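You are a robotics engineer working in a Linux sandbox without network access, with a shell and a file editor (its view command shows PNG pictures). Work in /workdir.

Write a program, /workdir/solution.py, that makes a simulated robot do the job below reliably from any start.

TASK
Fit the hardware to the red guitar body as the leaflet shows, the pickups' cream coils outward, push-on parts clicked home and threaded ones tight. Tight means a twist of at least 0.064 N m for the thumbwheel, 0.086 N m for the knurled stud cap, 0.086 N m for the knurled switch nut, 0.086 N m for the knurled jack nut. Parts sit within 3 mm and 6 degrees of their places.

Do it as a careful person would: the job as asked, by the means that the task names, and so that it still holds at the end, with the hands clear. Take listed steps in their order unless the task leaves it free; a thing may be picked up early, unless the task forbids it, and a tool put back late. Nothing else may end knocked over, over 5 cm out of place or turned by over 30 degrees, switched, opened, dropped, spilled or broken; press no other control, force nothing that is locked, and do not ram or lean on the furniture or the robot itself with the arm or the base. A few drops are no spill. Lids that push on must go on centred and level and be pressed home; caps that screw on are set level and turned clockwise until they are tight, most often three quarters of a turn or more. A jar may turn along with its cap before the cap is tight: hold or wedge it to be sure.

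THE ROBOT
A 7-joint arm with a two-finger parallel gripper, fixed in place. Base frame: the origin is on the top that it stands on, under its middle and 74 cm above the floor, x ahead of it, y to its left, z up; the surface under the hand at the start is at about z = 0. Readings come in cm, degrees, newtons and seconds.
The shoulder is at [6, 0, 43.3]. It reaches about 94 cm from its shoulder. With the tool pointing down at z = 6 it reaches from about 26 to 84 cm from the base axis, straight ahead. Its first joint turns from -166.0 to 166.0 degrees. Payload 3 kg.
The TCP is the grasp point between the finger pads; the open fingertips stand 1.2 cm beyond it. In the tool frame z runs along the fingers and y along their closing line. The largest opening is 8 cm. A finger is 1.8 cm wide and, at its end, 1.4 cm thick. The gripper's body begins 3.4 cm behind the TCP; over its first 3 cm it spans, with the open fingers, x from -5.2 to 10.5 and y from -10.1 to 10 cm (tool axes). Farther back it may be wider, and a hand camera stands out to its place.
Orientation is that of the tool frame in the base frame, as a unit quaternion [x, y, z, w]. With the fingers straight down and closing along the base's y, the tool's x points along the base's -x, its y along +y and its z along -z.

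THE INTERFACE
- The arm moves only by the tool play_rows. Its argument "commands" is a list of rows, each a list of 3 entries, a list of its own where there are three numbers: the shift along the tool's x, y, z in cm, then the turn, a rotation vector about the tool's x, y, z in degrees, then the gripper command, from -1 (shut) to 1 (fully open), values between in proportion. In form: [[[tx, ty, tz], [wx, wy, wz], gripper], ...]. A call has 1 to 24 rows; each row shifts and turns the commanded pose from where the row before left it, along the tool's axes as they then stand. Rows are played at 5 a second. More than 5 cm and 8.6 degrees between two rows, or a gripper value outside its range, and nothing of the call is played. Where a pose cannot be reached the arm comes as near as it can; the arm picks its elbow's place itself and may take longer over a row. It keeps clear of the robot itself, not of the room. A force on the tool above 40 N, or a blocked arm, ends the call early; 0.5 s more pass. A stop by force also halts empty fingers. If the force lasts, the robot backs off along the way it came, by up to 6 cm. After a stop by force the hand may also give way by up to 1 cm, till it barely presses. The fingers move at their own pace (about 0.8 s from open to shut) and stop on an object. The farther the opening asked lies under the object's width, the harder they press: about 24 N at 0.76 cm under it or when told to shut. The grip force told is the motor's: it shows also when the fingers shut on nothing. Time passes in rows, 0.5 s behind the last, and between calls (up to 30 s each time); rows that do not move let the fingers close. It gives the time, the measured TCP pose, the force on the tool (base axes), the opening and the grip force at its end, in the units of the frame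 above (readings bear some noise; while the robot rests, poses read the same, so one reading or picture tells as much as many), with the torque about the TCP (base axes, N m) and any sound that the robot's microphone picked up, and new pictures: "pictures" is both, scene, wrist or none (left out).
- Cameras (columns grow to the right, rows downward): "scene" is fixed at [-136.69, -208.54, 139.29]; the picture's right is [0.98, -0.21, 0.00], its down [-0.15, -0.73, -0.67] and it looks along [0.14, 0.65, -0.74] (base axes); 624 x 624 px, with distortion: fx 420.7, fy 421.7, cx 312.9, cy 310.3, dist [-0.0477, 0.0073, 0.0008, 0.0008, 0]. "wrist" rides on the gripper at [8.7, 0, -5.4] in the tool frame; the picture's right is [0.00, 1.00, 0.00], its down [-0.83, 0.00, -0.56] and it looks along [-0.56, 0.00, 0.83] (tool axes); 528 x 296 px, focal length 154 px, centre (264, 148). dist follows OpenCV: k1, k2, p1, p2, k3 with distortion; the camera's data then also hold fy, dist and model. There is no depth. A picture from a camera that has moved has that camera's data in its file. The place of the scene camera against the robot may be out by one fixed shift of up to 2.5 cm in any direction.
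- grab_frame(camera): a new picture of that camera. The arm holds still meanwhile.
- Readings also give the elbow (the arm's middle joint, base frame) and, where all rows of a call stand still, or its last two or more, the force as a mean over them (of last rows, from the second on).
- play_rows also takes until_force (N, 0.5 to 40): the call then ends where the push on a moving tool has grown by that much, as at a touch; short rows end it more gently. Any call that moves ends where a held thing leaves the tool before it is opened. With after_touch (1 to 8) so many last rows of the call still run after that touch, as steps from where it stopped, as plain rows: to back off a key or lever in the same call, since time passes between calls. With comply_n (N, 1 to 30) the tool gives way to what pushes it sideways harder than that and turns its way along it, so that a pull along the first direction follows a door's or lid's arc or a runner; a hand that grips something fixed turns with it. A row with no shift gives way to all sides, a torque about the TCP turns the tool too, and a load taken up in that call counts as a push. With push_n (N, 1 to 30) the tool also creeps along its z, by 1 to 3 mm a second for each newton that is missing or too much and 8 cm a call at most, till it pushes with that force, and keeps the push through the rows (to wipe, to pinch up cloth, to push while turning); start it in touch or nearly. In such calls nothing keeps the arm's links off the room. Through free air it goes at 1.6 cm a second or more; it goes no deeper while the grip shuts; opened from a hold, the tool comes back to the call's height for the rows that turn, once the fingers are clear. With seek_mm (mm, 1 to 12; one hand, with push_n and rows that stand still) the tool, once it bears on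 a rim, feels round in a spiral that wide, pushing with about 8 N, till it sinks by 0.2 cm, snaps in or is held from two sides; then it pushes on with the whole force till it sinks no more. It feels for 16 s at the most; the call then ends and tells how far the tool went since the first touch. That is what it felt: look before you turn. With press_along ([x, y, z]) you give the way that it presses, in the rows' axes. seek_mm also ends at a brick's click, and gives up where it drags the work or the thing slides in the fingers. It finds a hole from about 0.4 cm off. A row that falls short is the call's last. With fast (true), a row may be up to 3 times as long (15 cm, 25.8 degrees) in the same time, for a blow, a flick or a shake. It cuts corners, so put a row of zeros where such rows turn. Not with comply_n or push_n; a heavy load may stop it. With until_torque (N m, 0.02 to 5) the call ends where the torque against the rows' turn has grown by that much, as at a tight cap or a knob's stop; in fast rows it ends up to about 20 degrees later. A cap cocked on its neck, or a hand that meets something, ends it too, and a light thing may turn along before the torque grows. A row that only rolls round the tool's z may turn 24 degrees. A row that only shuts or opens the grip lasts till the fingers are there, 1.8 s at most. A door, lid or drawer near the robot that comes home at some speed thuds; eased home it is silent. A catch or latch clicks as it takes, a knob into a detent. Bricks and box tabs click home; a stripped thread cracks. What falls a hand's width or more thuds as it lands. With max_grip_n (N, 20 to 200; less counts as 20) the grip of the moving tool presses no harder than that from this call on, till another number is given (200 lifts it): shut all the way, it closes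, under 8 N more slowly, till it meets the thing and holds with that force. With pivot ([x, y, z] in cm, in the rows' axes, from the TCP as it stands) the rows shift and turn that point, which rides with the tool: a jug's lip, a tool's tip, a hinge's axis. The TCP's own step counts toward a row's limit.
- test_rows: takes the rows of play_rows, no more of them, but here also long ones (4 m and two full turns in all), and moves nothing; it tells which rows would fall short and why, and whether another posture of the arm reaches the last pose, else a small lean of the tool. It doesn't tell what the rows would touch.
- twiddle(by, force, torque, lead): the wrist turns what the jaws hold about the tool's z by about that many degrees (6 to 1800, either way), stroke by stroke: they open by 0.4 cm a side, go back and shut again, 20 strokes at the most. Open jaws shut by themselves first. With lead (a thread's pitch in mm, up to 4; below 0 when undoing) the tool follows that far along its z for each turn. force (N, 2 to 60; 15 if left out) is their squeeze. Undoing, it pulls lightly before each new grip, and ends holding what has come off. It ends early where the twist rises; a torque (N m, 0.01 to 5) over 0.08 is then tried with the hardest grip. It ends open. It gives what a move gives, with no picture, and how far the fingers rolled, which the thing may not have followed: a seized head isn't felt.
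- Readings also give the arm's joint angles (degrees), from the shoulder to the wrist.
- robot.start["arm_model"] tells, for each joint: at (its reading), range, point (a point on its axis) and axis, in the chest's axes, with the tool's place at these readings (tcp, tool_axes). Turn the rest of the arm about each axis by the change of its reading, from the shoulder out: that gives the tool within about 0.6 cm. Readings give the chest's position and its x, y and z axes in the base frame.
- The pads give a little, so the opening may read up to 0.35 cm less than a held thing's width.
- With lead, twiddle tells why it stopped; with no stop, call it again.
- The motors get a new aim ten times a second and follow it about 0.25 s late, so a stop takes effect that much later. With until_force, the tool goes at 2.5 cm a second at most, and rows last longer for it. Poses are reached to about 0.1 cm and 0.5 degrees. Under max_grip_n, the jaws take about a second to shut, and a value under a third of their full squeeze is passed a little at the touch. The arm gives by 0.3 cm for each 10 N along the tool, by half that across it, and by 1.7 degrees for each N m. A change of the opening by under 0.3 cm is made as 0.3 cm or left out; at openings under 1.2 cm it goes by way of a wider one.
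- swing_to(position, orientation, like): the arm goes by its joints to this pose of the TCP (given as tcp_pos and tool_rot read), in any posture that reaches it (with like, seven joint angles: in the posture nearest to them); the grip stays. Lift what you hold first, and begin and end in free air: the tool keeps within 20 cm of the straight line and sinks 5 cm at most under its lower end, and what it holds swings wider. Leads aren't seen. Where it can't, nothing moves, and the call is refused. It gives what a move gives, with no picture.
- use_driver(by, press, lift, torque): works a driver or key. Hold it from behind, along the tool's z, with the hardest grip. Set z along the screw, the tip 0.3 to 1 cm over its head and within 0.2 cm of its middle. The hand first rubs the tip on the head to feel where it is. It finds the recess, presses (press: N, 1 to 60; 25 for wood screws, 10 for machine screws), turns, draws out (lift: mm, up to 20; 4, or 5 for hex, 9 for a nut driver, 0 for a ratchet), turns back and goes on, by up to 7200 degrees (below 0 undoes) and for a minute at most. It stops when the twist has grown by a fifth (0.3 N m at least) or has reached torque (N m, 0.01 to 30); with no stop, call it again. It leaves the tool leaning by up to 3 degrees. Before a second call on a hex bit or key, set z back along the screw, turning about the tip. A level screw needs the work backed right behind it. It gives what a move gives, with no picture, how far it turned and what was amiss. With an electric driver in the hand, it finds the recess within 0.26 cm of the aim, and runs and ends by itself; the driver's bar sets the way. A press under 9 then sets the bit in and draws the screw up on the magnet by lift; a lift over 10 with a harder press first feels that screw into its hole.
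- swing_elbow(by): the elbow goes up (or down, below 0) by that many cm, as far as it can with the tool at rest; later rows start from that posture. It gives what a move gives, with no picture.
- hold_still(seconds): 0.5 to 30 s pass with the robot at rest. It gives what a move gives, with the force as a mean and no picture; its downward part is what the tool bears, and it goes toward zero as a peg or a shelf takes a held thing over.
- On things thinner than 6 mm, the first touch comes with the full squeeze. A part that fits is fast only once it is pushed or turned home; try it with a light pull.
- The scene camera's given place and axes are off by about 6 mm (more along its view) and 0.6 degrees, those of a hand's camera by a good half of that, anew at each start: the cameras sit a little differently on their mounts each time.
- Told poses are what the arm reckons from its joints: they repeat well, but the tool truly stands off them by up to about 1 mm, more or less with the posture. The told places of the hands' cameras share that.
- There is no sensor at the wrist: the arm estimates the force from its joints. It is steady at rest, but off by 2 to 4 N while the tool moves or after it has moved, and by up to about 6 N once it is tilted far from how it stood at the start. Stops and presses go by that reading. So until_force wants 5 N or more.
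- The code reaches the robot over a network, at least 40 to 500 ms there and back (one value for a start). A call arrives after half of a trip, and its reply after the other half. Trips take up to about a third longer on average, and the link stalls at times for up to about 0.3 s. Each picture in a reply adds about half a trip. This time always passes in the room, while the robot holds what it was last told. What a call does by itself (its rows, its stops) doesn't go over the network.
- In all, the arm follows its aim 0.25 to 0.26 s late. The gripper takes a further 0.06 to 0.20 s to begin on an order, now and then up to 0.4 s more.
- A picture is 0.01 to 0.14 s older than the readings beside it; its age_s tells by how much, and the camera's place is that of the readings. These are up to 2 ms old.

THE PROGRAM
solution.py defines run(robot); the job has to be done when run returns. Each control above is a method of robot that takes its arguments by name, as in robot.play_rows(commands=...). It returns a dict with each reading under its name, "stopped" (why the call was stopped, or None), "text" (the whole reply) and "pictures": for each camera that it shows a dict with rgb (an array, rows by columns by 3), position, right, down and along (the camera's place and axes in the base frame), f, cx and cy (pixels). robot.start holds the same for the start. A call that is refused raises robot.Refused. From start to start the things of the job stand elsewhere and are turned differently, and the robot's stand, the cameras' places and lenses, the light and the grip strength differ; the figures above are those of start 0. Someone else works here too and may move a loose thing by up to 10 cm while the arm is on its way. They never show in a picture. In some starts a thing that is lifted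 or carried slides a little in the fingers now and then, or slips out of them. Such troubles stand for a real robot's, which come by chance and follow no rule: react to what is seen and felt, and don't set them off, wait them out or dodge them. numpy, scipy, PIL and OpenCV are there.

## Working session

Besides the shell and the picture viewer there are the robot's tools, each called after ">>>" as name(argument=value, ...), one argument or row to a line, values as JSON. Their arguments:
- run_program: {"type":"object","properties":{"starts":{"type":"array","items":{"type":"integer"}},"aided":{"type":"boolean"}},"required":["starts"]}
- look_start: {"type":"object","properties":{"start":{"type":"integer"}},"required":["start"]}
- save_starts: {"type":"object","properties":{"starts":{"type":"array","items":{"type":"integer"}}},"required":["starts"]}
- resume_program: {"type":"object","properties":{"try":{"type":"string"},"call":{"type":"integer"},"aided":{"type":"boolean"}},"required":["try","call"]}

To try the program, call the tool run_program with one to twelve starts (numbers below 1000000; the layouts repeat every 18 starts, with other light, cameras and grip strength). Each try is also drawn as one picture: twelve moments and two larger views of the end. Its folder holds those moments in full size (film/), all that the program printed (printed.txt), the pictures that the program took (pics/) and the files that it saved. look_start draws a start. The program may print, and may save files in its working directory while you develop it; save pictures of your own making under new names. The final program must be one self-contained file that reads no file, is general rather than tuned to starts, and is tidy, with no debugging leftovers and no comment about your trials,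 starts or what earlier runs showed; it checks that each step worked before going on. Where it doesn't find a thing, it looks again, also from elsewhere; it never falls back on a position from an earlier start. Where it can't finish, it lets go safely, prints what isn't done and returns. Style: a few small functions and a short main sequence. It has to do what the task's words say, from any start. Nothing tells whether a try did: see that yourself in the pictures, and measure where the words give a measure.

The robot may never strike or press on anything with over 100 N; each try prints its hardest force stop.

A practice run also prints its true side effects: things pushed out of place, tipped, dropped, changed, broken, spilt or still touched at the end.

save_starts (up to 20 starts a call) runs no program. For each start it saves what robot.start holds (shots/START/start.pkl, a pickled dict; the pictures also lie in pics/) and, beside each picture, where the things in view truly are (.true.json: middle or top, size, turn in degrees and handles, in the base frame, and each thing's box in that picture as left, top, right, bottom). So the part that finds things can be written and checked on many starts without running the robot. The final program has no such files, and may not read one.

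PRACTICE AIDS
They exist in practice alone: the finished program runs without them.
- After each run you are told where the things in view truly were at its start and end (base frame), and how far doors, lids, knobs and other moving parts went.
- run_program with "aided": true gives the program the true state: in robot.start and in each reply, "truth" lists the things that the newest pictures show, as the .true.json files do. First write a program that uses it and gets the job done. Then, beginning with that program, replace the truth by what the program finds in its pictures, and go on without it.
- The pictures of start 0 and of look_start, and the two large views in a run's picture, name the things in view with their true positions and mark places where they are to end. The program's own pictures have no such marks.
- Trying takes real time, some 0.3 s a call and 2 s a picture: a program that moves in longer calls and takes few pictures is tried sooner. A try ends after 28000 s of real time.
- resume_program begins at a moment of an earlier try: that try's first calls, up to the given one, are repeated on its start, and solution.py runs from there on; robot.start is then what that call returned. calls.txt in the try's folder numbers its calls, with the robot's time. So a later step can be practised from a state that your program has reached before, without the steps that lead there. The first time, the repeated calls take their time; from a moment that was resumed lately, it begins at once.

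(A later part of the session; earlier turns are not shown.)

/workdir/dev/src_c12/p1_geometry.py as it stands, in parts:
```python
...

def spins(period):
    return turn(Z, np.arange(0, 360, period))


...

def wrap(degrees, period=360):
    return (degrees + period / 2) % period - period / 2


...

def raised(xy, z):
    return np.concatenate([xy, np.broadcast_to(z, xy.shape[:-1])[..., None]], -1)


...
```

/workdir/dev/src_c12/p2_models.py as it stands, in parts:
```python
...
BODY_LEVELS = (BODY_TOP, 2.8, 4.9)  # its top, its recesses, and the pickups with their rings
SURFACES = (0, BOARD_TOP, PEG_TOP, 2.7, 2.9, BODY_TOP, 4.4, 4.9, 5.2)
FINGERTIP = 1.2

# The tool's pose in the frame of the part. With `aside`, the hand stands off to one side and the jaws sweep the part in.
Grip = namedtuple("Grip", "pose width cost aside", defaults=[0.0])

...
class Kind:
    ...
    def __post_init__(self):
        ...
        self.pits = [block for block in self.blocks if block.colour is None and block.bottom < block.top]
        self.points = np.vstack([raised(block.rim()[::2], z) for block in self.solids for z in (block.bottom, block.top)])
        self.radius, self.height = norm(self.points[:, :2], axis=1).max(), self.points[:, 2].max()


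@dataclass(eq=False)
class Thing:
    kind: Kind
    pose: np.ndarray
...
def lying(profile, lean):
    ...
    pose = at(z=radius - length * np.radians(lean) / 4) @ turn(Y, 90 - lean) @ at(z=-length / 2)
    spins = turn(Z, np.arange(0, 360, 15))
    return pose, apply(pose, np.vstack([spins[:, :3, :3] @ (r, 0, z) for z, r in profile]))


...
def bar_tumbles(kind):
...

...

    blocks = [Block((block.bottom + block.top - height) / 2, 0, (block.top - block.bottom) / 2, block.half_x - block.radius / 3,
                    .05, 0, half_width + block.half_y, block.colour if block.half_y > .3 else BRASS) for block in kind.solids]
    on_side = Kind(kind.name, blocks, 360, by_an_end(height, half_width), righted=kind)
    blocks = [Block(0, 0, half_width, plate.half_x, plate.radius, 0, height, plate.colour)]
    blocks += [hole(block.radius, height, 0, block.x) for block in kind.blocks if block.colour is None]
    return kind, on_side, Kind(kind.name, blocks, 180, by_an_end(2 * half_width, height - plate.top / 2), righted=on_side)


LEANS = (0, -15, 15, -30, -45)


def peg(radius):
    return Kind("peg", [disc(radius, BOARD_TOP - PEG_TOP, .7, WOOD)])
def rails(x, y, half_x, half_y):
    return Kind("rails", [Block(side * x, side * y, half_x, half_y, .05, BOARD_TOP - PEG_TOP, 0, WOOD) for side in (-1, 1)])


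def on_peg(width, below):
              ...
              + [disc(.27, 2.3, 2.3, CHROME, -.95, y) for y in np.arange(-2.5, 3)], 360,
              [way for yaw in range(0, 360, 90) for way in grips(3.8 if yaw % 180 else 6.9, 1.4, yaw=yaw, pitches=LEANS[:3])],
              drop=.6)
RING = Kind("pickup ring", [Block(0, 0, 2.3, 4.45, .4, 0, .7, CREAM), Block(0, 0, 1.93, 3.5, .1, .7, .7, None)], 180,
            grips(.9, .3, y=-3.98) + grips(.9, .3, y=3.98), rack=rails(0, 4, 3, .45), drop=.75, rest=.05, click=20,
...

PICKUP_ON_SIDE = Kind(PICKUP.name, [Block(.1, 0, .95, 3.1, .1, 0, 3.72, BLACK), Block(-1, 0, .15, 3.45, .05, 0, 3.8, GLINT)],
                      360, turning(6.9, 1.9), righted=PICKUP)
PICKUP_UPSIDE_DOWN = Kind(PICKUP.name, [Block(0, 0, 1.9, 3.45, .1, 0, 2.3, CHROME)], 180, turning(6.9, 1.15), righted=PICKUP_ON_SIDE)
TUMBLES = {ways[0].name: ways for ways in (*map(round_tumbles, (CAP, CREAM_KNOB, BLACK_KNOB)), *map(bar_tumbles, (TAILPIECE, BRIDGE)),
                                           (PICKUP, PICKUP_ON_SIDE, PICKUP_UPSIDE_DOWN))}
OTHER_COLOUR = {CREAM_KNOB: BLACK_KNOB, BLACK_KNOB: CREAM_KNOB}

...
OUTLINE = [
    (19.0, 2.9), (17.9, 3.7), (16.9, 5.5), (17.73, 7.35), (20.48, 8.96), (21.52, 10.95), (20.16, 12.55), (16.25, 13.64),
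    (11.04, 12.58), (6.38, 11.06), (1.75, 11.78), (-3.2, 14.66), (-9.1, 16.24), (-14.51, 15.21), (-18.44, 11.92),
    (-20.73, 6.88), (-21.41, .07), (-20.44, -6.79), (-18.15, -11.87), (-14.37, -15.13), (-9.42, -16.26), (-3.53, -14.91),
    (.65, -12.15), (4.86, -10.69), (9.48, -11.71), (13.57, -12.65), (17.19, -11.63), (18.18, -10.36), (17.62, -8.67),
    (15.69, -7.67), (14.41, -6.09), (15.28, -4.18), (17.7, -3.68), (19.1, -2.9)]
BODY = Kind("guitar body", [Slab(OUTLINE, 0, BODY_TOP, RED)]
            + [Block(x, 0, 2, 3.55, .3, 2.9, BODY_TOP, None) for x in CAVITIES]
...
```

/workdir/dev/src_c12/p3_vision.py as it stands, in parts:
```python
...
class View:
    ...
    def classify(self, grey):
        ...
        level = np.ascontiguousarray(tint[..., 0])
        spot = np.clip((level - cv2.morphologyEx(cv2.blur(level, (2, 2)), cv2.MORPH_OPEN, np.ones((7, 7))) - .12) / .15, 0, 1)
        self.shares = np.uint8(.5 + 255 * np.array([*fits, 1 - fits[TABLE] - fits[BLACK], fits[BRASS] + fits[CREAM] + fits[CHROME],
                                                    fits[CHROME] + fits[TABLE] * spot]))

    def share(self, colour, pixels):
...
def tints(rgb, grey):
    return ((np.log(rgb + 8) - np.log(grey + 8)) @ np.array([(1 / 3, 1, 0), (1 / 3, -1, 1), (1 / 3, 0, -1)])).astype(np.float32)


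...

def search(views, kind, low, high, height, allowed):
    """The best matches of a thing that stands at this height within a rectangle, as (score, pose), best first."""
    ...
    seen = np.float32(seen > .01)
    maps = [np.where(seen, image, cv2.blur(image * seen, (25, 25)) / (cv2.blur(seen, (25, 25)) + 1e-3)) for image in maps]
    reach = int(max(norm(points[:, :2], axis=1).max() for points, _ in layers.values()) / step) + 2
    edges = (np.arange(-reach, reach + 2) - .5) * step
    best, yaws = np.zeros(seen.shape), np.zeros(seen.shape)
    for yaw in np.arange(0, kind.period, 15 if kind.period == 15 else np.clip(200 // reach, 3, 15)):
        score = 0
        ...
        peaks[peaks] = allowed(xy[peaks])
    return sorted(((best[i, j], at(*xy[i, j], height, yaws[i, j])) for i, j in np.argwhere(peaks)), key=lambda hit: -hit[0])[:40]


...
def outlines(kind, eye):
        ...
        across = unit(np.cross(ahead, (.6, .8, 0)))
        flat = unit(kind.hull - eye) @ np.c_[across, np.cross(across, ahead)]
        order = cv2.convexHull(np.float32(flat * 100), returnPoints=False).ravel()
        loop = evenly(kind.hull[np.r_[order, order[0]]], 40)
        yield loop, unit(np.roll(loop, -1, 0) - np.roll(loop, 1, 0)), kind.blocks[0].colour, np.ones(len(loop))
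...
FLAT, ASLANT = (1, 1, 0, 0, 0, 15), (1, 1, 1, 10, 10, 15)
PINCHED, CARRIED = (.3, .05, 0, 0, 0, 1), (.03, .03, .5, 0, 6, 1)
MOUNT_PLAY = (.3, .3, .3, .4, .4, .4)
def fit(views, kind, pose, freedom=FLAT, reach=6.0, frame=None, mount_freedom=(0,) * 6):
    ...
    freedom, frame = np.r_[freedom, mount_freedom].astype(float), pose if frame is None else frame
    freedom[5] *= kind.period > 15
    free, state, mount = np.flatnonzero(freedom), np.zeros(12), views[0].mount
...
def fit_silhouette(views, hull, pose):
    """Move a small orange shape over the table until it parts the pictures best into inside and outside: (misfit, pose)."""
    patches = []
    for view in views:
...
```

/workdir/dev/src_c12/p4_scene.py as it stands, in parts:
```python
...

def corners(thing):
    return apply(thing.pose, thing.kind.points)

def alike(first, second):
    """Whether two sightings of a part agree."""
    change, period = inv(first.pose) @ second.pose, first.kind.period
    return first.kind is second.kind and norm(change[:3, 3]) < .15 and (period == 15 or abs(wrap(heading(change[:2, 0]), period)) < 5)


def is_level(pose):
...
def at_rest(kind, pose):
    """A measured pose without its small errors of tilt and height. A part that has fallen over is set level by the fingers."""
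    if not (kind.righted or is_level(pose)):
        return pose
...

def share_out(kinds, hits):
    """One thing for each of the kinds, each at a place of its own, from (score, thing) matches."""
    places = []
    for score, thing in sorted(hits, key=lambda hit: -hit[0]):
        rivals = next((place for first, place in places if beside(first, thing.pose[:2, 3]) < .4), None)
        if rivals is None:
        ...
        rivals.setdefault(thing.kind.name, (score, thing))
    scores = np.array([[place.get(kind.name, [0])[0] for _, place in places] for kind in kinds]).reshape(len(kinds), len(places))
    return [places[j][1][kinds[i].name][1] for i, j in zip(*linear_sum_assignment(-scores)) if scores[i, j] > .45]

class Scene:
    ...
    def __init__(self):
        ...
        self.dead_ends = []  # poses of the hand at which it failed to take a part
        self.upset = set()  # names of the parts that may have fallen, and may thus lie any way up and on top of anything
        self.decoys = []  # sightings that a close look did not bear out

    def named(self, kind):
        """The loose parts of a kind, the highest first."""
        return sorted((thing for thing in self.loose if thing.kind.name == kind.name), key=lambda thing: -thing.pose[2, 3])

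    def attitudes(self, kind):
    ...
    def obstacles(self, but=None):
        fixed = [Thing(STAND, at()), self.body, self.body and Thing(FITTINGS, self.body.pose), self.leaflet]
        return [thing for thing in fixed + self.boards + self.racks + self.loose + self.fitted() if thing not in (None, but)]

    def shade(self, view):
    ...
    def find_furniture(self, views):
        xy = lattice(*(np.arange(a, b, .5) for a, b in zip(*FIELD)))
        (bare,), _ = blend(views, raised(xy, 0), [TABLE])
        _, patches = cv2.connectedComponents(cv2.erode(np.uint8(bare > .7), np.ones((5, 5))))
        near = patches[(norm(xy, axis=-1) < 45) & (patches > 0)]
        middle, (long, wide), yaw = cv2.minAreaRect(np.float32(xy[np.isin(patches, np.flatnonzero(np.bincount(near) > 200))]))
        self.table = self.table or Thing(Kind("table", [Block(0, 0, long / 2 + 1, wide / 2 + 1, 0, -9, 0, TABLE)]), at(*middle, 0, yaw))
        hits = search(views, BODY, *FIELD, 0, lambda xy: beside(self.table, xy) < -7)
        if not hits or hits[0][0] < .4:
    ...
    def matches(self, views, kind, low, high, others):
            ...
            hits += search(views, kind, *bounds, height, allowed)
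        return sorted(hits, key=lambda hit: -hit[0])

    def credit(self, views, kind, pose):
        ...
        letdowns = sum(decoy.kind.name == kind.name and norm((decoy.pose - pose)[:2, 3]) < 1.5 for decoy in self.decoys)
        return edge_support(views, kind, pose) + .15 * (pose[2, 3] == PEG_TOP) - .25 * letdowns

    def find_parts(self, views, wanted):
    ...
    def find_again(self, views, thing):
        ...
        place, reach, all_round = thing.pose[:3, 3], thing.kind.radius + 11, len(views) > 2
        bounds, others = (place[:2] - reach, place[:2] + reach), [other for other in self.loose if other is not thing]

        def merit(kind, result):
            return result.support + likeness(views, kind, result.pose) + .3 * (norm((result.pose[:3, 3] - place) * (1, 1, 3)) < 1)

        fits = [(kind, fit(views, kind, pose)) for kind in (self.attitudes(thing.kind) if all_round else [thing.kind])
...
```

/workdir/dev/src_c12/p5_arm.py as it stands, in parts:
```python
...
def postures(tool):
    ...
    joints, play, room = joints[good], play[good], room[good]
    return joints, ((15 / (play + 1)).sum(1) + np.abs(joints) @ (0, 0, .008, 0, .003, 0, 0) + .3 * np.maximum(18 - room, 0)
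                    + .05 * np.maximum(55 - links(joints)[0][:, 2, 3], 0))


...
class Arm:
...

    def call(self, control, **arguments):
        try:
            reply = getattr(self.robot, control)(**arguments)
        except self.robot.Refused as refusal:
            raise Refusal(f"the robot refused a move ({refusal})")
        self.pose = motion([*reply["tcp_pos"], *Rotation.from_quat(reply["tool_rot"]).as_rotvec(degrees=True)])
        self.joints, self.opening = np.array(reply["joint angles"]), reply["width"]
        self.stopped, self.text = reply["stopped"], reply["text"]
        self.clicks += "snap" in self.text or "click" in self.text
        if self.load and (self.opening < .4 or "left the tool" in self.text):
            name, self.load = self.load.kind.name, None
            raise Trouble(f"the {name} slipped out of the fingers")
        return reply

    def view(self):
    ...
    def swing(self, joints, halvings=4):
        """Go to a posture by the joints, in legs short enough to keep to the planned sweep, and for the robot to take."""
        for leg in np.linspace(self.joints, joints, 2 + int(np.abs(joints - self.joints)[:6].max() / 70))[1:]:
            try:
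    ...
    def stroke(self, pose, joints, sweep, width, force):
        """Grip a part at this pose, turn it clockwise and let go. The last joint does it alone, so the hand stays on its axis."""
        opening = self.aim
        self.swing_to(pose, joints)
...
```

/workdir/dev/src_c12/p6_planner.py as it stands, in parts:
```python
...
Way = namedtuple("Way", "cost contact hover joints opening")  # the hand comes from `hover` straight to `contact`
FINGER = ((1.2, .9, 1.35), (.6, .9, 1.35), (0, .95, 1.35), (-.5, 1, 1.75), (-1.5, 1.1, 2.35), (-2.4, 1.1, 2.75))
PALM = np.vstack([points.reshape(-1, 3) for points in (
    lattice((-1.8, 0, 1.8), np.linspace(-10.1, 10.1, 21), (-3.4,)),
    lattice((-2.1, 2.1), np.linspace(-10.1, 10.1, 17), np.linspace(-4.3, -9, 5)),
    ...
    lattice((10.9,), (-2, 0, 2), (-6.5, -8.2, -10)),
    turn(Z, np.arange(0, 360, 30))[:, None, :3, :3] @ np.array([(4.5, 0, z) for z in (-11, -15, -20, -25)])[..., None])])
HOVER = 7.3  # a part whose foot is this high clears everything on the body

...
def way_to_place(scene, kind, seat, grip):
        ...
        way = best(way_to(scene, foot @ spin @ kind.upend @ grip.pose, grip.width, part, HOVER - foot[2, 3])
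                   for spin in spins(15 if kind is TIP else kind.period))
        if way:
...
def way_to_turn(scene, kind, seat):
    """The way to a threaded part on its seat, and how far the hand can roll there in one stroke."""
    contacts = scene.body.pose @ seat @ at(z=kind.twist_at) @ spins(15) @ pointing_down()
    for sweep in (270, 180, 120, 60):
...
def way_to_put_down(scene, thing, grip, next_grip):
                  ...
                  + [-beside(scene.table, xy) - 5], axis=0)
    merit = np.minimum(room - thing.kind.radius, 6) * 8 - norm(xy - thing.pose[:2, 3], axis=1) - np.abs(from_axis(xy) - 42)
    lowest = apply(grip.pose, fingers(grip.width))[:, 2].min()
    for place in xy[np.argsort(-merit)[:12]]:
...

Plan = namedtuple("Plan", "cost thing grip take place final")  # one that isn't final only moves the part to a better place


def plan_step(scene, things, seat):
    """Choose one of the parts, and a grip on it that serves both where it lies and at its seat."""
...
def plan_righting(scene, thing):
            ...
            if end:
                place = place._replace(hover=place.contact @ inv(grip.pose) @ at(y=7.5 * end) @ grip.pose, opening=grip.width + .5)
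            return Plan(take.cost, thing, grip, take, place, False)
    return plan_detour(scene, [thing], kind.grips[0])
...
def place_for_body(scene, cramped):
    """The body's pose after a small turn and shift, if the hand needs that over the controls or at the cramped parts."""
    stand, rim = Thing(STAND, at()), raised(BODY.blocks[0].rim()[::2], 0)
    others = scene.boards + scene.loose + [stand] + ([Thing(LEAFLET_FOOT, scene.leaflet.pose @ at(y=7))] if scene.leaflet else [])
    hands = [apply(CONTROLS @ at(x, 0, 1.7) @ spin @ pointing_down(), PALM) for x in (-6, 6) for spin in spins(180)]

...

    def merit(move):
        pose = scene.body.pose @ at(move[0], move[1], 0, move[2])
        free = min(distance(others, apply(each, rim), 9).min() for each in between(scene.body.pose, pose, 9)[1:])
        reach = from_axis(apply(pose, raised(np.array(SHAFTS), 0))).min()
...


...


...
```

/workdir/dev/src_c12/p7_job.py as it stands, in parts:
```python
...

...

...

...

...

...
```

```bash
cd /workdir/dev; cat > e.py <<'E'
from ed import *
sub('p1_geometry',
'''def spins(period):
''','''def spins(period):
    """All the turns about z that are multiples of this angle."""
''',
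'''def raised(xy, z):
''','''def raised(xy, z):
    """Places on the table as points at this height."""
''',
'''def wrap(degrees, period=360):
''','''def wrap(degrees, period=360):
''')
sub('p2_models',
'''SURFACES = (0, BOARD_TOP, PEG_TOP, 2.7, 2.9, BODY_TOP, 4.4, 4.9, 5.2)
FINGERTIP = 1.2
''','''SURFACES = (0, BOARD_TOP, PEG_TOP, 2.7, 2.9, BODY_TOP, 4.4, 4.9, 5.2)  # all that a part may come to lie on
FINGERTIP = 1.2
LEANS = (0, -15, 15, -30, -45)  # pitches of the hand, the best first
''',
'''LEANS = (0, -15, 15, -30, -45)


def peg''','''def peg''',
'''# The tool's pose in the frame of the part. With `aside`, the hand stands off to one side and the jaws sweep the part in.
''','''# `pose` is the tool's, in the part's frame. With `aside`, the hand stands to one side and the jaws sweep the part in.
''',
'''        self.points = np.vstack([raised(block.rim()[::2], z) for block in self.solids for z in (block.bottom, block.top)])
''','''        self.points = np.vstack([raised(block.rim()[::2], z)
                                 for block in self.solids for z in (block.bottom, block.top)])
''',
'''    spins = turn(Z, np.arange(0, 360, 15))
    return pose, apply(pose, np.vstack([spins[:, :3, :3] @ (r, 0, z) for z, r in profile]))
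''','''    return pose, apply(pose, np.vstack([spins(15)[:, :3, :3] @ (r, 0, z) for z, r in profile]))
''',
'''    blocks = [Block((block.bottom + block.top - height) / 2, 0, (block.top - block.bottom) / 2, block.half_x - block.radius / 3,
                    .05, 0, half_width + block.half_y, block.colour if block.half_y > .3 else BRASS) for block in kind.solids]
    on_side = Kind(kind.name, blocks, 360, by_an_end(height, half_width), righted=kind)
''','''    def rolled(block):
        middle, half = (block.bottom + block.top - height) / 2, (block.top - block.bottom) / 2
        return Block(middle, 0, half, block.half_x - block.radius / 3, .05, 0, half_width + block.half_y,
                     block.colour if block.half_y > .3 else BRASS)

    on_side = Kind(kind.name, list(map(rolled, kind.solids)), 360, by_an_end(height, half_width), righted=kind)
''',
'''    return kind, on_side, Kind(kind.name, blocks, 180, by_an_end(2 * half_width, height - plate.top / 2), righted=on_side)
''','''    upside_down = Kind(kind.name, blocks, 180, by_an_end(2 * half_width, height - plate.top / 2), righted=on_side)
    return kind, on_side, upside_down


def pickup_tumbles(kind):
    """The same for a pickup, whose base is bright."""
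    blocks = [Block(.1, 0, .95, 3.1, .1, 0, 3.72, BLACK), Block(-1, 0, .15, 3.45, .05, 0, 3.8, GLINT)]
    on_side = Kind(kind.name, blocks, 360, turning(6.9, 1.9), righted=kind)
    blocks = [Block(0, 0, 1.9, 3.45, .1, 0, 2.3, CHROME)]
    return kind, on_side, Kind(kind.name, blocks, 180, turning(6.9, 1.15), righted=on_side)
''',
'''    return Kind("rails", [Block(side * x, side * y, half_x, half_y, .05, BOARD_TOP - PEG_TOP, 0, WOOD) for side in (-1, 1)])
''','''    return Kind("rails", [Block(side * x, side * y, half_x, half_y, .05, BOARD_TOP - PEG_TOP, 0, WOOD)
                          for side in (-1, 1)])
''',
'''              [way for yaw in range(0, 360, 90) for way in grips(3.8 if yaw % 180 else 6.9, 1.4, yaw=yaw, pitches=LEANS[:3])],
              drop=.6)
''','''              [way for yaw in range(0, 360, 90)
               for way in grips(3.8 if yaw % 180 else 6.9, 1.4, yaw=yaw, pitches=LEANS[:3])], drop=.6)
''',
'''    (19.0, 2.9), (17.9, 3.7), (16.9, 5.5), (17.73, 7.35), (20.48, 8.96), (21.52, 10.95), (20.16, 12.55), (16.25, 13.64),
    (11.04, 12.58), (6.38, 11.06), (1.75, 11.78), (-3.2, 14.66), (-9.1, 16.24), (-14.51, 15.21), (-18.44, 11.92),
    (-20.73, 6.88), (-21.41, .07), (-20.44, -6.79), (-18.15, -11.87), (-14.37, -15.13), (-9.42, -16.26), (-3.53, -14.91),
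    (.65, -12.15), (4.86, -10.69), (9.48, -11.71), (13.57, -12.65), (17.19, -11.63), (18.18, -10.36), (17.62, -8.67),
    (15.69, -7.67), (14.41, -6.09), (15.28, -4.18), (17.7, -3.68), (19.1, -2.9)]
''','''    (19.0, 2.9), (17.9, 3.7), (16.9, 5.5), (17.73, 7.35), (20.48, 8.96), (21.52, 10.95), (20.16, 12.55),
    (16.25, 13.64), (11.04, 12.58), (6.38, 11.06), (1.75, 11.78), (-3.2, 14.66), (-9.1, 16.24), (-14.51, 15.21),
    (-18.44, 11.92), (-20.73, 6.88), (-21.41, .07), (-20.44, -6.79), (-18.15, -11.87), (-14.37, -15.13),
    (-9.42, -16.26), (-3.53, -14.91), (.65, -12.15), (4.86, -10.69), (9.48, -11.71), (13.57, -12.65), (17.19, -11.63),
    (18.18, -10.36), (17.62, -8.67), (15.69, -7.67), (14.41, -6.09), (15.28, -4.18), (17.7, -3.68), (19.1, -2.9)]
''')
cut('p2_models','PICKUP_ON_SIDE = ','OTHER_COLOUR','''TUMBLES = {ways[0].name: ways for ways in (*map(round_tumbles, (CAP, CREAM_KNOB, BLACK_KNOB)),
                                           *map(bar_tumbles, (TAILPIECE, BRIDGE)), pickup_tumbles(PICKUP))}
''')
sub('p3_vision',
'''        spot = np.clip((level - cv2.morphologyEx(cv2.blur(level, (2, 2)), cv2.MORPH_OPEN, np.ones((7, 7))) - .12) / .15, 0, 1)
        self.shares = np.uint8(.5 + 255 * np.array([*fits, 1 - fits[TABLE] - fits[BLACK], fits[BRASS] + fits[CREAM] + fits[CHROME],
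                                                    fits[CHROME] + fits[TABLE] * spot]))
''','''        ground = cv2.morphologyEx(cv2.blur(level, (2, 2)), cv2.MORPH_OPEN, np.ones((7, 7)))
        light, pale = 1 - fits[TABLE] - fits[BLACK], fits[BRASS] + fits[CREAM] + fits[CHROME]
        glint = fits[CHROME] + fits[TABLE] * np.clip((level - ground - .12) / .15, 0, 1)
        self.shares = np.uint8(.5 + 255 * np.array([*fits, light, pale, glint]))
''',
'''    return ((np.log(rgb + 8) - np.log(grey + 8)) @ np.array([(1 / 3, 1, 0), (1 / 3, -1, 1), (1 / 3, 0, -1)])).astype(np.float32)
''','''    return np.float32((np.log(rgb + 8) - np.log(grey + 8)) @ [(1 / 3, 1, 0), (1 / 3, -1, 1), (1 / 3, 0, -1)])
''',
'''    maps = [np.where(seen, image, cv2.blur(image * seen, (25, 25)) / (cv2.blur(seen, (25, 25)) + 1e-3)) for image in maps]
''','''    nearby = cv2.blur(seen, (25, 25)) + 1e-3
    maps = [np.where(seen, image, cv2.blur(image * seen, (25, 25)) / nearby) for image in maps]
''',
'''    return sorted(((best[i, j], at(*xy[i, j], height, yaws[i, j])) for i, j in np.argwhere(peaks)), key=lambda hit: -hit[0])[:40]
''','''    return ranked((best[i, j], at(*xy[i, j], height, yaws[i, j])) for i, j in np.argwhere(peaks))[:40]
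''',
'''def search(views, kind''','''def ranked(hits):
    return sorted(hits, key=lambda hit: -hit[0])


def search(views, kind''',
'''    """Move a small orange shape over the table until it parts the pictures best into inside and outside: (misfit, pose)."""
''','''    """Move a small orange shape until it best parts the pictures into inside and outside; give misfit and pose."""
''',
'''        flat = unit(kind.hull - eye) @ np.c_[across, np.cross(across, ahead)]
        order = cv2.convexHull(np.float32(flat * 100), returnPoints=False).ravel()
''','''        sights = unit(kind.hull - eye) @ np.c_[across, np.cross(across, ahead)]
        order = cv2.convexHull(np.float32(sights * 100), returnPoints=False).ravel()
''')
sub('p4_scene',
'''    return first.kind is second.kind and norm(change[:3, 3]) < .15 and (period == 15 or abs(wrap(heading(change[:2, 0]), period)) < 5)
''','''    twist = wrap(heading(change[:2, 0]), period) * (period > 15)
    return first.kind is second.kind and norm(change[:3, 3]) < .15 and abs(twist) < 5
''',
'''    """A measured pose without its small errors of tilt and height. A part that has fallen over is set level by the fingers."""
''','''    """A measured pose without its small errors of tilt and height. A part that has fallen over counts as level."""
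''',
'''    for score, thing in sorted(hits, key=lambda hit: -hit[0]):
''','''    for score, thing in ranked(hits):
''',
'''    scores = np.array([[place.get(kind.name, [0])[0] for _, place in places] for kind in kinds]).reshape(len(kinds), len(places))
''','''    scores = np.reshape([place.get(kind.name, [0])[0] for kind in kinds for _, place in places],
                        (len(kinds), len(places)))
''',
'''        self.upset = set()  # names of the parts that may have fallen, and may thus lie any way up and on top of anything
''','''        self.upset = set()  # names of the parts that may have fallen: they may lie any way up, and on anything
''',
'''        return sorted((thing for thing in self.loose if thing.kind.name == kind.name), key=lambda thing: -thing.pose[2, 3])
''','''        things = [thing for thing in self.loose if thing.kind.name == kind.name]
        return sorted(things, key=lambda thing: -thing.pose[2, 3])
''',
'''        return [thing for thing in fixed + self.boards + self.racks + self.loose + self.fitted() if thing not in (None, but)]
''','''        things = fixed + self.boards + self.racks + self.loose + self.fitted()
        return [thing for thing in things if thing not in (None, but)]
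''',
'''        xy = lattice(*(np.arange(a, b, .5) for a, b in zip(*FIELD)))
        (bare,), _ = blend(views, raised(xy, 0), [TABLE])
        _, patches = cv2.connectedComponents(cv2.erode(np.uint8(bare > .7), np.ones((5, 5))))
        near = patches[(norm(xy, axis=-1) < 45) & (patches > 0)]
        middle, (long, wide), yaw = cv2.minAreaRect(np.float32(xy[np.isin(patches, np.flatnonzero(np.bincount(near) > 200))]))
        self.table = self.table or Thing(Kind("table", [Block(0, 0, long / 2 + 1, wide / 2 + 1, 0, -9, 0, TABLE)]), at(*middle, 0, yaw))
''','''        """Find the table, the body, the leaflet and the boards."""
        self.table = self.table or find_table(views)
''',
'''def share_out(kinds, hits):''','''def find_table(views):
    """The rectangle that spans the large bare patches around the robot."""
    xy = lattice(*(np.arange(a, b, .5) for a, b in zip(*FIELD)))
    (bare,), _ = blend(views, raised(xy, 0), [TABLE])
    _, patches = cv2.connectedComponents(cv2.erode(np.uint8(bare > .7), np.ones((5, 5))))
    large = np.flatnonzero(np.bincount(patches[(norm(xy, axis=-1) < 45) & (patches > 0)]) > 200)
    middle, (long, wide), yaw = cv2.minAreaRect(np.float32(xy[np.isin(patches, large)]))
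    return Thing(Kind("table", [Block(0, 0, long / 2 + 1, wide / 2 + 1, 0, -9, 0, TABLE)]), at(*middle, 0, yaw))


def share_out(kinds, hits):''',
'''        return sorted(hits, key=lambda hit: -hit[0])
''','''        return ranked(hits)
''',
'''        bounds, others = (place[:2] - reach, place[:2] + reach), [other for other in self.loose if other is not thing]
''','''        bounds, others = (place[:2] - reach, place[:2] + reach), [other for other in self.loose if other is not thing]
''',
'''            return result.support + likeness(views, kind, result.pose) + .3 * (norm((result.pose[:3, 3] - place) * (1, 1, 3)) < 1)
''','''            unmoved = norm((result.pose[:3, 3] - place) * (1, 1, 3)) < 1
            return result.support + likeness(views, kind, result.pose) + .3 * unmoved
''',
'''def corners(thing):
''','''def corners(thing):
''')
sub('p5_arm',
'''    return joints, ((15 / (play + 1)).sum(1) + np.abs(joints) @ (0, 0, .008, 0, .003, 0, 0) + .3 * np.maximum(18 - room, 0)
                    + .05 * np.maximum(55 - links(joints)[0][:, 2, 3], 0))
''','''    return joints, ((15 / (play + 1)).sum(1) + np.abs(joints) @ (0, 0, .008, 0, .003, 0, 0)
                    + .3 * np.maximum(18 - room, 0) + .05 * np.maximum(55 - links(joints)[0][:, 2, 3], 0))
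''',
'''        """Go to a posture by the joints, in legs short enough to keep to the planned sweep, and for the robot to take."""
''','''        """Go to a posture by the joints, in legs short enough for the robot to keep to the planned sweep."""
''',
'''        """Grip a part at this pose, turn it clockwise and let go. The last joint does it alone, so the hand stays on its axis."""
''','''        """Grip a part, turn it clockwise and let go. The last joint does it alone, so the hand stays on its axis."""
''',
'''    def call(self, control, **arguments):
''','''    def call(self, control, **arguments):
        """Use a control of the robot, take in its readings, and notice if the load is gone."""
''',
'''        self.clicks += "snap" in self.text or "click" in self.text
''','''        self.clicks += "snap" in self.text or "click" in self.text
''',
'''            raise Trouble(f"the {name} slipped out of the fingers")
        return reply
''','''            raise Trouble(f"the {name} slipped out of the fingers")
''',
'''            raise Refusal(f"the robot refused a move ({refusal})")
''','''            raise Refusal(f"the robot refused a move ({refusal})") from refusal
''')
sub('p6_planner',
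'''    turn(Z, np.arange(0, 360, 30))[:, None, :3, :3] @ np.array([(4.5, 0, z) for z in (-11, -15, -20, -25)])[..., None])])
''','''    spins(30)[:, None, :3, :3] @ np.array([(4.5, 0, z) for z in (-11, -15, -20, -25)])[..., None])])
''',
'''FINGER = ((1.2, .9, 1.35), (.6, .9, 1.35), (0, .95, 1.35), (-.5, 1, 1.75), (-1.5, 1.1, 2.35), (-2.4, 1.1, 2.75))
PALM = np.vstack([points.reshape(-1, 3) for points in (
''','''Plan = namedtuple("Plan", "cost thing grip take place final")  # one that isn't final only moves or rights the part
FINGER = (  # place along the tool's z, half width, thickness
    (1.2, .9, 1.35), (.6, .9, 1.35), (0, .95, 1.35), (-.5, 1, 1.75), (-1.5, 1.1, 2.35), (-2.4, 1.1, 2.75))
PALM = np.vstack([points.reshape(-1, 3) for points in (  # the hand's body, the camera and the wrist
''',
'''Plan = namedtuple("Plan", "cost thing grip take place final")  # one that isn't final only moves the part to a better place


''','',
'''    merit = np.minimum(room - thing.kind.radius, 6) * 8 - norm(xy - thing.pose[:2, 3], axis=1) - np.abs(from_axis(xy) - 42)
''','''    detour = norm(xy - thing.pose[:2, 3], axis=1) + np.abs(from_axis(xy) - 42)
    merit = 8 * np.minimum(room - thing.kind.radius, 6) - detour
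''',
'''                place = place._replace(hover=place.contact @ inv(grip.pose) @ at(y=7.5 * end) @ grip.pose, opening=grip.width + .5)
''','''                drawn_off = place.contact @ inv(grip.pose) @ at(y=7.5 * end) @ grip.pose
                place = place._replace(hover=drawn_off, opening=grip.width + .5)
''',
'''    """The body's pose after a small turn and shift, if the hand needs that over the controls or at the cramped parts."""
''','''    """The body's pose after a small turn and shift, if the hand needs that over the controls or at cramped parts."""
''',
'''    others = scene.boards + scene.loose + [stand] + ([Thing(LEAFLET_FOOT, scene.leaflet.pose @ at(y=7))] if scene.leaflet else [])
''','''    others = [stand, *scene.boards, *scene.loose]
    if scene.leaflet:
        others.append(Thing(LEAFLET_FOOT, scene.leaflet.pose @ at(y=7)))
''',
'''    def merit(move):
        pose = scene.body.pose @ at(move[0], move[1], 0, move[2])
''','''    def moved(move):
        return scene.body.pose @ at(*move[:2], 0, move[2])

    def merit(move):
        pose = moved(move)
''',
'''    x, y, yaw = max((move for move in moves if norm(move[:2]) < 3.8 and room(scene.body.pose @ at(*move[:2], 0, move[2])) > .3),
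                    key=merit, default=(0, 0, 0))
    return scene.body.pose @ at(x, y, 0, yaw)
''','''    moves = [move for move in moves if norm(move[:2]) < 3.8 and room(moved(move)) > .3]
    return moved(max(moves, key=merit, default=(0, 0, 0)))
''',
'''        yield from islice((pose for pose in poses if gap(scene, [pose], points) > 1.5 and (postures(pose)[1] < 5).any()), 1)
''','''        clear = (pose for pose in poses if gap(scene, [pose], points) > 1.5 and (postures(pose)[1] < 5).any())
        yield from islice(clear, 1)
''',
'''    spots = [(azimuth - shift, 58) for azimuth in range(90, -110, -25) if beside(scene.table, viewpoint(azimuth - shift, 58, 0, 0)[:2, 3]) < -10]
    spots += [(heading(board.pose[:2, 3] - SHOULDER[:2]) + shift / 3, min(from_axis(board.pose[:3, 3]), 64)) for board in scene.boards]
''','''    spots = [(azimuth, 58) for azimuth in range(90 - shift, -110 - shift, -25)
             if beside(scene.table, viewpoint(azimuth, 58, 0, 0)[:2, 3]) < -10]
    spots += [(heading(board.pose[:2, 3] - SHOULDER[:2]) + shift / 3, min(from_axis(board.pose[:3, 3]), 64))
              for board in scene.boards]
''',
'''    """Short ways from a pose up to this height and away from what stands near: length, poses, and the posture at the end."""
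''','''    """Short ways from a pose up to this height and away from what stands near, as (length, poses, last posture)."""
''',
'''            if gap(scene, way[-1:], points) > 1.2 and gap(scene, [*between(*way[:2], 1), *between(*way[1:], 1)], points, steep=3) > allowed:
''','''            line = [*between(*way[:2], 1), *between(*way[1:], 1)]
            if gap(scene, way[-1:], points) > 1.2 and gap(scene, line, points, steep=3) > allowed:
''')
sub('p7_job',
'''        """Bring the hand to a pose, in a posture like `joints`: straight if that is near and clear, else over everything."""
''','''        """Bring the hand to a pose, in a posture like `joints`: straight if it is near and clear, else from above."""
''',
'''        way = best(way_to(scene, scene.body.pose @ at(0, y, 13) @ spin @ pointing_down(), 7, rise=.1, sweep=240, plays=(1,))
                   for y in (-4, 0, 4) for spin in spins(45))
''','''        poses = [scene.body.pose @ at(0, y, 13) @ spin @ pointing_down() for y in (-4, 0, 4) for spin in spins(45)]
        way = best(way_to(scene, pose, 7, rise=.1, sweep=240, plays=(1,)) for pose in poses)
''',
'''            way = best(way_to(scene, scene.body.pose @ web @ spin @ pointing_down(), 7.2, scene.body, 4.5, plays=(.4,))
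                       for spin in spins(180))
''','''            way = best(way_to(scene, pose, 7.2, scene.body, 4.5, plays=(.4,)) for pose in scene.body.pose @ holds)
''',
'''        arm, scene, web = self.arm, self.scene, at(np.mean(CAVITIES), 0, 4.55, 90)
''','''        arm, scene, web = self.arm, self.scene, at(np.mean(CAVITIES), 0, 4.55, 90)
        holds = web @ spins(180) @ pointing_down()
''',
'''            contact = min(scene.body.pose @ web @ spins(180) @ pointing_down(), key=lambda pose: norm(pose - way.contact))
''','''            contact = min(scene.body.pose @ holds, key=lambda pose: norm(pose - way.contact))
''',
'''        """Get a part into the hand, with a grip that suits its seat; one that lies awkwardly is moved or righted first."""
''','''        """Get a part into the hand, in a grip that suits its seat; one that lies badly is moved or righted first."""
''',
'''        """See how the part lies in the fingers and where its seat is; give the pose that holds the one over the other."""
''','''        """See how the part lies in the fingers and where its seat is; give the pose that puts one over the other."""
''',
'''            righting = at(yaw=wrap(heading(goal[:2, 0]) - heading(part[:2, 0]), load.kind.period) * (load.kind.period > 15))
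''','''            righting = at(yaw=load.kind.twist(heading(goal[:2, 0]) - heading(part[:2, 0])))
''',
'''            arm.stroke(at(z=kind.rest * (1 - done / strokes) / 2) @ contact, joints, (kind.turns * 360 - 25) / strokes, width, LIGHT_GRIP)
''','''            proud = kind.rest * (1 - done / strokes)
            arm.stroke(at(z=proud / 2) @ contact, joints, (kind.turns * 360 - 25) / strokes, width, LIGHT_GRIP)
''',
'''        result = best_fit([view], kind, [due @ at(z=z) @ kind.upend for z in {0, slack}], freedom=(.15, .15, .3, 0, 0, 4), frame=due)
''','''        poses = [due @ at(z=z) @ kind.upend for z in {0, slack}]
        result = best_fit([view], kind, poses, freedom=ON_SEAT, frame=due)
''',
'''        return (result.support + likeness([view], kind, result.pose) > least_match and norm(error[:2, 3]) < .3
                and -.35 < error[2, 3] < slack + .3 and abs(heading(error[:2, 0])) < 5 and not miscoloured([view], kind, result.pose))
''','''        in_place = norm(error[:2, 3]) < .3 and -.35 < error[2, 3] < slack + .3 and abs(heading(error[:2, 0])) < 5
        return (in_place and result.support + likeness([view], kind, result.pose) > least_match
                and not miscoloured([view], kind, result.pose))
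''',
'''            ways_out = at(z=3) @ arm.pose, arm.pose @ at(z=-3)
            arm.feel(max(ways_out, key=lambda pose: gap(self.scene, between(arm.pose, pose, 1)[1:], arm.points())), 15, .6)
''','''            way_out = max(at(z=3) @ arm.pose, arm.pose @ at(z=-3),
                          key=lambda pose: gap(self.scene, between(arm.pose, pose, 1)[1:], arm.points()))
            arm.feel(way_out, 15, .6)
''',
'''    def take(self, plan):
''','''    def take(self, plan):
        """Close the fingers on a part, check its width and how it lies in them, and lift it."""
''')
sub('p2_models','''        self.radius, self.height = norm(self.points[:, :2], axis=1).max(), self.points[:, 2].max()
''','''        self.radius, self.height = norm(self.points[:, :2], axis=1).max(), self.points[:, 2].max()

    def twist(self, degrees):
        """What a turn about the upright comes to for a thing of this shape."""
        return 0 if self.period == ROUND else wrap(degrees, self.period)
''',
'FINGERTIP = 1.2\n','FINGERTIP = 1.2\nROUND = 15  # the period of a round thing: the step in which ways to take it are tried\n')
sub('p4_scene','''    change, period = inv(first.pose) @ second.pose, first.kind.period
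    twist = wrap(heading(change[:2, 0]), period) * (period > 15)
    return first.kind is second.kind and norm(change[:3, 3]) < .15 and abs(twist) < 5
''','''    change = inv(first.pose) @ second.pose
    return first.kind is second.kind and norm(change[:3, 3]) < .15 and abs(first.kind.twist(heading(change[:2, 0]))) < 5
''')
sub('p3_vision','PINCHED, CARRIED = (.3, .05, 0, 0, 0, 1), (.03, .03, .5, 0, 6, 1)','PINCHED, CARRIED, ON_SEAT = (.3, .05, 0, 0, 0, 1), (.03, .03, .5, 0, 6, 1), (.15, .15, .3, 0, 0, 4)',
'15 if kind.period == 15 else','ROUND if kind.period == ROUND else','freedom[5] *= kind.period > 15','freedom[5] *= kind.period != ROUND')
sub('p6_planner','spins(15 if kind is TIP else kind.period)','spins(ROUND if kind is TIP else kind.period)','at(z=kind.twist_at) @ spins(15)','at(z=kind.twist_at) @ spins(ROUND)')
E
python e.py; grep -n ", 15," src/p2_models.py
```

```text
14:LEANS = (0, -15, 15, -30, -45)  # pitches of the hand, the best first
101:    return kind, on_side, Kind(kind.name, blocks, 15, turning(width, height / 2), righted=on_side)
146:WHEEL = Kind("thumbwheel", [disc(.88, 0, .4, BRASS), hole(.25, .4)], 15, on_peg(1.75, .5),
150:CAP = Kind("stud cap", [disc(.8, 0, 1.05, GLINT), disc(.68, 1.05, 1.25, GLINT)], 15,
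162:DISC = Kind("switch disc", [disc(1.7, 0, .2, CREAM), hole(.62, .2)], 15, on_peg(3.35, .2), rack=peg(.95), drop=.3)
163:SWITCH_NUT = Kind("switch nut", [disc(.98, 0, .6, BRASS), hole(.6, .6)], 15, on_peg(1.95, .3),
167:JACK_NUT = Kind("jack nut", [disc(.83, 0, .6, CHROME), hole(.5, .6)], 15, on_peg(1.7, .3),
174:    Kind(name, [disc(1.2, 0, 1.2, colour), disc(1.1, 1.2, 1.4, colour), disc(.7, 1.4, 1.4, BRASS)], 15,
```

```bash
cd /workdir/dev; sed -i '101s/, 15,/, ROUND,/;146s/, 15,/, ROUND,/;150s/, 15,/, ROUND,/;162s/, 15,/, ROUND,/;163s/, 15,/, ROUND,/;167s/, 15,/, ROUND,/;174s/, 15,/, ROUND,/' src/p2_models.py
cat > e.py <<'E'
from ed import *
sub('p7_job','''        except Trouble as trouble:
            print(f"At the''','''        except (Trouble, ValueError) as trouble:
            print(f"At the''')
E
for f in src/p*.py; do awk -v f=$(basename $f .py) 'length>120 && $0 !~ /^ *dbg/ {print f":"NR":"length": "$0}' $f; done
sed -i 's/if p.thing.pose\[2,3\]>1.5: sc.pegs.append(p.thing)/if p.thing.pose[2,3]>1.5: sc.racks.append(Thing(kind.rack,p.thing.pose))/' t4.py
(timeout 500 python t4.py 3 9 > o1.txt 2>&1 &); timeout 500 python t44.py 048_start0 2>&1 | tail -20; cat o1.txt
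```

```text
048_start0 9 pickup ring 0 [40.94 17.44  4.2 ] true [40.9, 17.4, 4.6] [4.2, 4.9] 0  12
048_start0 10 switch disc 0 [34.1  2.   0. ] true [34.0, 2.0, 0.1] [0.0, 0.2] 0  10
048_start0 10 switch disc 0 [34.1 -0.8  0. ] true [34.0, -0.8, 0.1] [0.0, 0.2] 0  10
048_start0 10 switch disc 0 [34.3 -1.   0. ] true [34.2, -0.9, 0.1] [0.0, 0.2] 0  11
048_start0 11 switch nut 0 [ 43.22 -18.88   0.  ] true [43.1, -19.0, 0.3] [0.0, 0.6] 0  9
048_start0 11 switch nut 0 [ 43.22 -19.08   0.  ] true [43.1, -19.0, 0.3] [0.0, 0.6] 0  9
048_start0 11 switch nut 0 [ 43.22 -18.88   0.  ] true [43.1, -19.0, 0.3] [0.0, 0.6] 0  9
048_start0 12 switch tip 0 [53.63 -0.45  0.8 ] true [53.8, -0.4, 1.3] [0.6, 2.0] 85  9
048_start0 13 jack plate 0 [41.01 59.08  0.8 ] true [41.0, 59.2, 0.9] [0.8, 1.0] 0  8
048_start0 13 jack plate 0 [41.01 59.08  0.8 ] true [41.0, 59.2, 0.9] [0.8, 1.0] 0  8
048_start0 13 jack plate 0 [41.01 59.08  0.8 ] true [41.0, 59.2, 0.9] [0.8, 1.0] 0  8
048_start0 15 control plate 0 [31.54 56.56  4.2 ] true [31.4, 56.6, 3.3] [0.0, 6.6] 24  6
048_start0 15 control plate 0 [31.5  57.37  4.9 ] true [31.4, 57.1, 3.1] [0.0, 6.3] 23  6
048_start0 15 control plate 0 [31.7  57.15  4.2 ] true [31.4, 57.1, 3.1] [0.0, 6.3] 23  6
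048_start0 16 cream knob 0 [25.59 37.69  4.2 ] true [25.6, 37.6, 4.9] [4.2, 5.7] 0  5
048_start0 16 cream knob 0 [ 11.4 -15.9   0. ] true [11.5, -15.9, 0.7] [0.0, 1.5] 0  5
048_start0 17 black knob 1 [48.97 43.69  4.2 ] true [26.2, 11.2, 0.7] [0.0, 1.5] 0 WRONG 5
048_start0 17 black knob 0 [22.8  8.5  0. ] true [22.9, 8.5, 0.7] [0.0, 1.5] 0  5
048_start0 17 black knob 0 [22.8  8.5  0. ] true [22.9, 8.5, 0.7] [0.0, 1.5] 0  5
048_start0 17 black knob 1 [34.25 61.35  0.  ] true [26.2, 11.2, 0.7] [0.0, 1.5] 0 WRONG 5
== 3 30 s
     high route [49.71  0.   20.34] [39.1 42.3  9.7]
  move body [-3. -2.] -22
  press pickup ring 9.1 4.1 (155, 0)
== 9 27 s
     high route [49.71  0.   20.34] [31.7 56.4  9.7]
```

```bash
cd /workdir/dev; cat > t49.py <<'E'
from t44 import *
r='048_start0';L=load(r);ST=states(r)
ims=[]
for (by,step),idx in groups(L):
    if by!='survey' or step!=17: continue
    sc=unpack(ST[step]);sc.body.pose=L[idx[-1]]['body'];kind=STEPS[step][0];sc.upset={kind.name};V=views(L,idx,ST[step],sc)
    print({tuple(t['centre']) for i in idx for t in L[i]['truth'] if NAMES.get(t['name']) is kind})
    for k in sc.attitudes(kind):
        for s,p in sc.matches(V,k,*FIELD,[])[:4]: print(attitude(k),TUMBLES[kind.name].index(k),round(s,2),round(sc.credit(V,k,p),2),p[:3,3].round(1))
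    for P in ((26.2,11.2,.7),(48.97,43.69,5)):
        near=sorted(idx,key=lambda i:norm(mkview(L[i]).camera[:3,3]-P))[:4]
        ims+=[crop(L[i],P,25,4) for i in near]
    break
save('a',grid(ims,4))
E
python t49.py
```

```text
{(26.2, 11.2, 0.7), (22.9, 8.5, 0.7)}
 0 0.27 0.59 [22.8  8.5  0. ]
 0 0.23 0.47 [26.2 11.1  0. ]
 0 0.23 0.62 [ 11.4 -15.9   0. ]
 0 0.18 0.19 [33.1 24.2  4.9]
 1 0.49 0.21 [34.1 61.   0. ]
 1 0.46 0.28 [39.9 60.1  0.8]
 1 0.38 0.3 [34.2 33.7  4.9]
 1 0.38 0.3 [47.6 46.7  4.2]
 2 0.4 0.28 [33.3 24.2  4.9]
 2 0.39 0.32 [28.9 22.4  4.9]
 2 0.38 0.23 [34.3 33.4  4.9]
 2 0.3 0.22 [32.1 23.8  4.9]
```

View /workdir/pics/a.png

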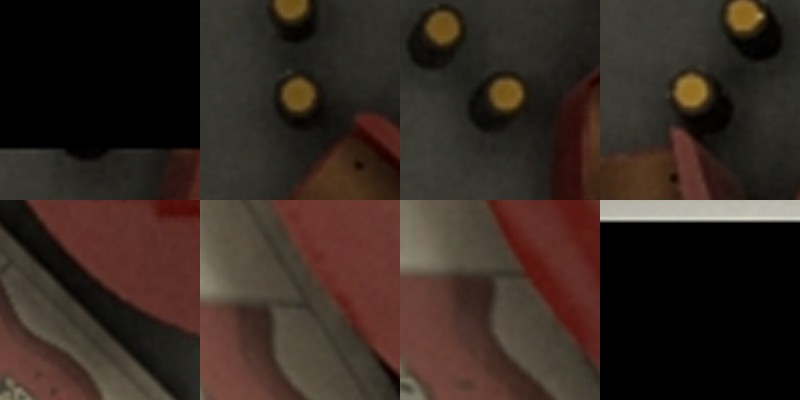

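```bash
cd /workdir/dev; cat > e.py <<'E'
from ed import *
sub('p4_scene','''        return edge_support(views, kind, pose) + .15 * (pose[2, 3] == PEG_TOP) - .25 * letdowns
''','''        return edge_support(views, kind, pose) + .15 * (pose[2, 3] == PEG_TOP) - .1 * bool(kind.righted) - .25 * letdowns
'''.replace('''        return edge_support(views, kind, pose) + .15 * (pose[2, 3] == PEG_TOP) - .1 * bool(kind.righted) - .25 * letdowns
''','''        expected = .15 * (pose[2, 3] == PEG_TOP) - .1 * bool(kind.righted)
        return edge_support(views, kind, pose) + expected - .25 * letdowns
'''))
sub('p7_job','''        """Find a part by looking at its place from several sides."""
''','''        """Find a part by looking at its place from several sides; if it isn't there, forget that place."""
''',
'''            self.scene.decoys.append(copy(thing))
''','''            self.scene.loose.remove(thing)
            self.scene.decoys.append(thing)
''',
'''        things = scene.named(kind)
        if not things:
            raise Trouble(f"the {kind.name} is not in sight")
        for thing in things if self.failures else ():
            self.inspect(thing)
        plan = plan_step(scene, things, seat)
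''','''        for thing in scene.named(kind) if self.failures else ():
            with suppress(Trouble):
                self.inspect(thing)
        if not scene.named(kind):
            raise Trouble(f"the {kind.name} is not in sight")
        plan = plan_step(scene, scene.named(kind), seat)
''',
'''        except (Trouble, ValueError) as trouble:''','''        except (Trouble, ValueError) as trouble:''') if 0 else None
sub('p7_job','''        """Find a part by looking at its place from several sides."""
''','''        """Find a part by looking at its place from several sides; if it isn't there, forget that place."""
''',
'''            self.scene.decoys.append(copy(thing))
''','''            self.scene.loose.remove(thing)
            self.scene.decoys.append(thing)
''',
'''        things = scene.named(kind)
        if not things:
            raise Trouble(f"the {kind.name} is not in sight")
        for thing in things if self.failures else ():
            self.inspect(thing)
        plan = plan_step(scene, things, seat)
''','''        for thing in scene.named(kind) if self.failures else ():
            with suppress(Trouble):
                self.inspect(thing)
        if not scene.named(kind):
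            raise Trouble(f"the {kind.name} is not in sight")
        plan = plan_step(scene, scene.named(kind), seat)
''')
E
python e.py; grep -n "expected" src/p4_scene.py; ls /workdir/runs | grep "^04[78]"; (timeout 570 python t44.py 048_start6 > o1.txt 2>&1 &); timeout 570 sh -c 'for r in 048_start2 048_start4 048_start8 048_start10 048_start11 048_start1; do [ -f /workdir/runs/$r/states.pkl ] && python t44.py $r; done' > o2.txt 2>&1; cat o1.txt o2.txt | cut -c4-130 | awk '{ if ($0 ~ /WRONG/ || $0 ~ / [12] \[/) print }'; wc -l o1.txt o2.txt
```

```text
171:        expected = .15 * (pose[2, 3] == PEG_TOP) - .1 * bool(kind.righted)
172:        return edge_support(views, kind, pose) + expected - .25 * letdowns
047_start69
047_start70
047_start71
047_start72
047_start73
047_start74
047_start75
047_start76
047_start77
047_start78
047_start79
047_start80
048_start0
048_start1
048_start10
048_start11
048_start13
048_start14
048_start2
048_start4
048_start6
048_start7
048_start8
048_start9
_start6 3 stud cap 2 [34.91  6.87  4.2 ] true [35.0, 7.0, 4.8] [4.2, 5.5] 180  27
_start6 8 pickup ring 0 [ 42.65 -37.33   1.7 ] true [43.4, -45.2, 2.1] [1.7, 2.4] 0 WRONG 14
_start6 8 pickup ring 0 [ 42.65 -37.33   1.7 ] true [43.4, -45.2, 2.1] [1.7, 2.4] 0 WRONG 14
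_start11 3 stud cap 1 [27.43 46.93  0.  ] true [27.5, 46.9, 0.8] [-0.2, 1.8] 87  26
_start11 4 stud cap 2 [20.2 37.1  0. ] true [20.3, 37.3, 0.6] [0.0, 1.3] 180  26
_start11 17 black knob 2 [26.99 16.36  4.2 ] true [26.9, 16.3, 4.9] [4.2, 5.7] 180  5
  10 o1.txt
  20 o2.txt
  30 total
```

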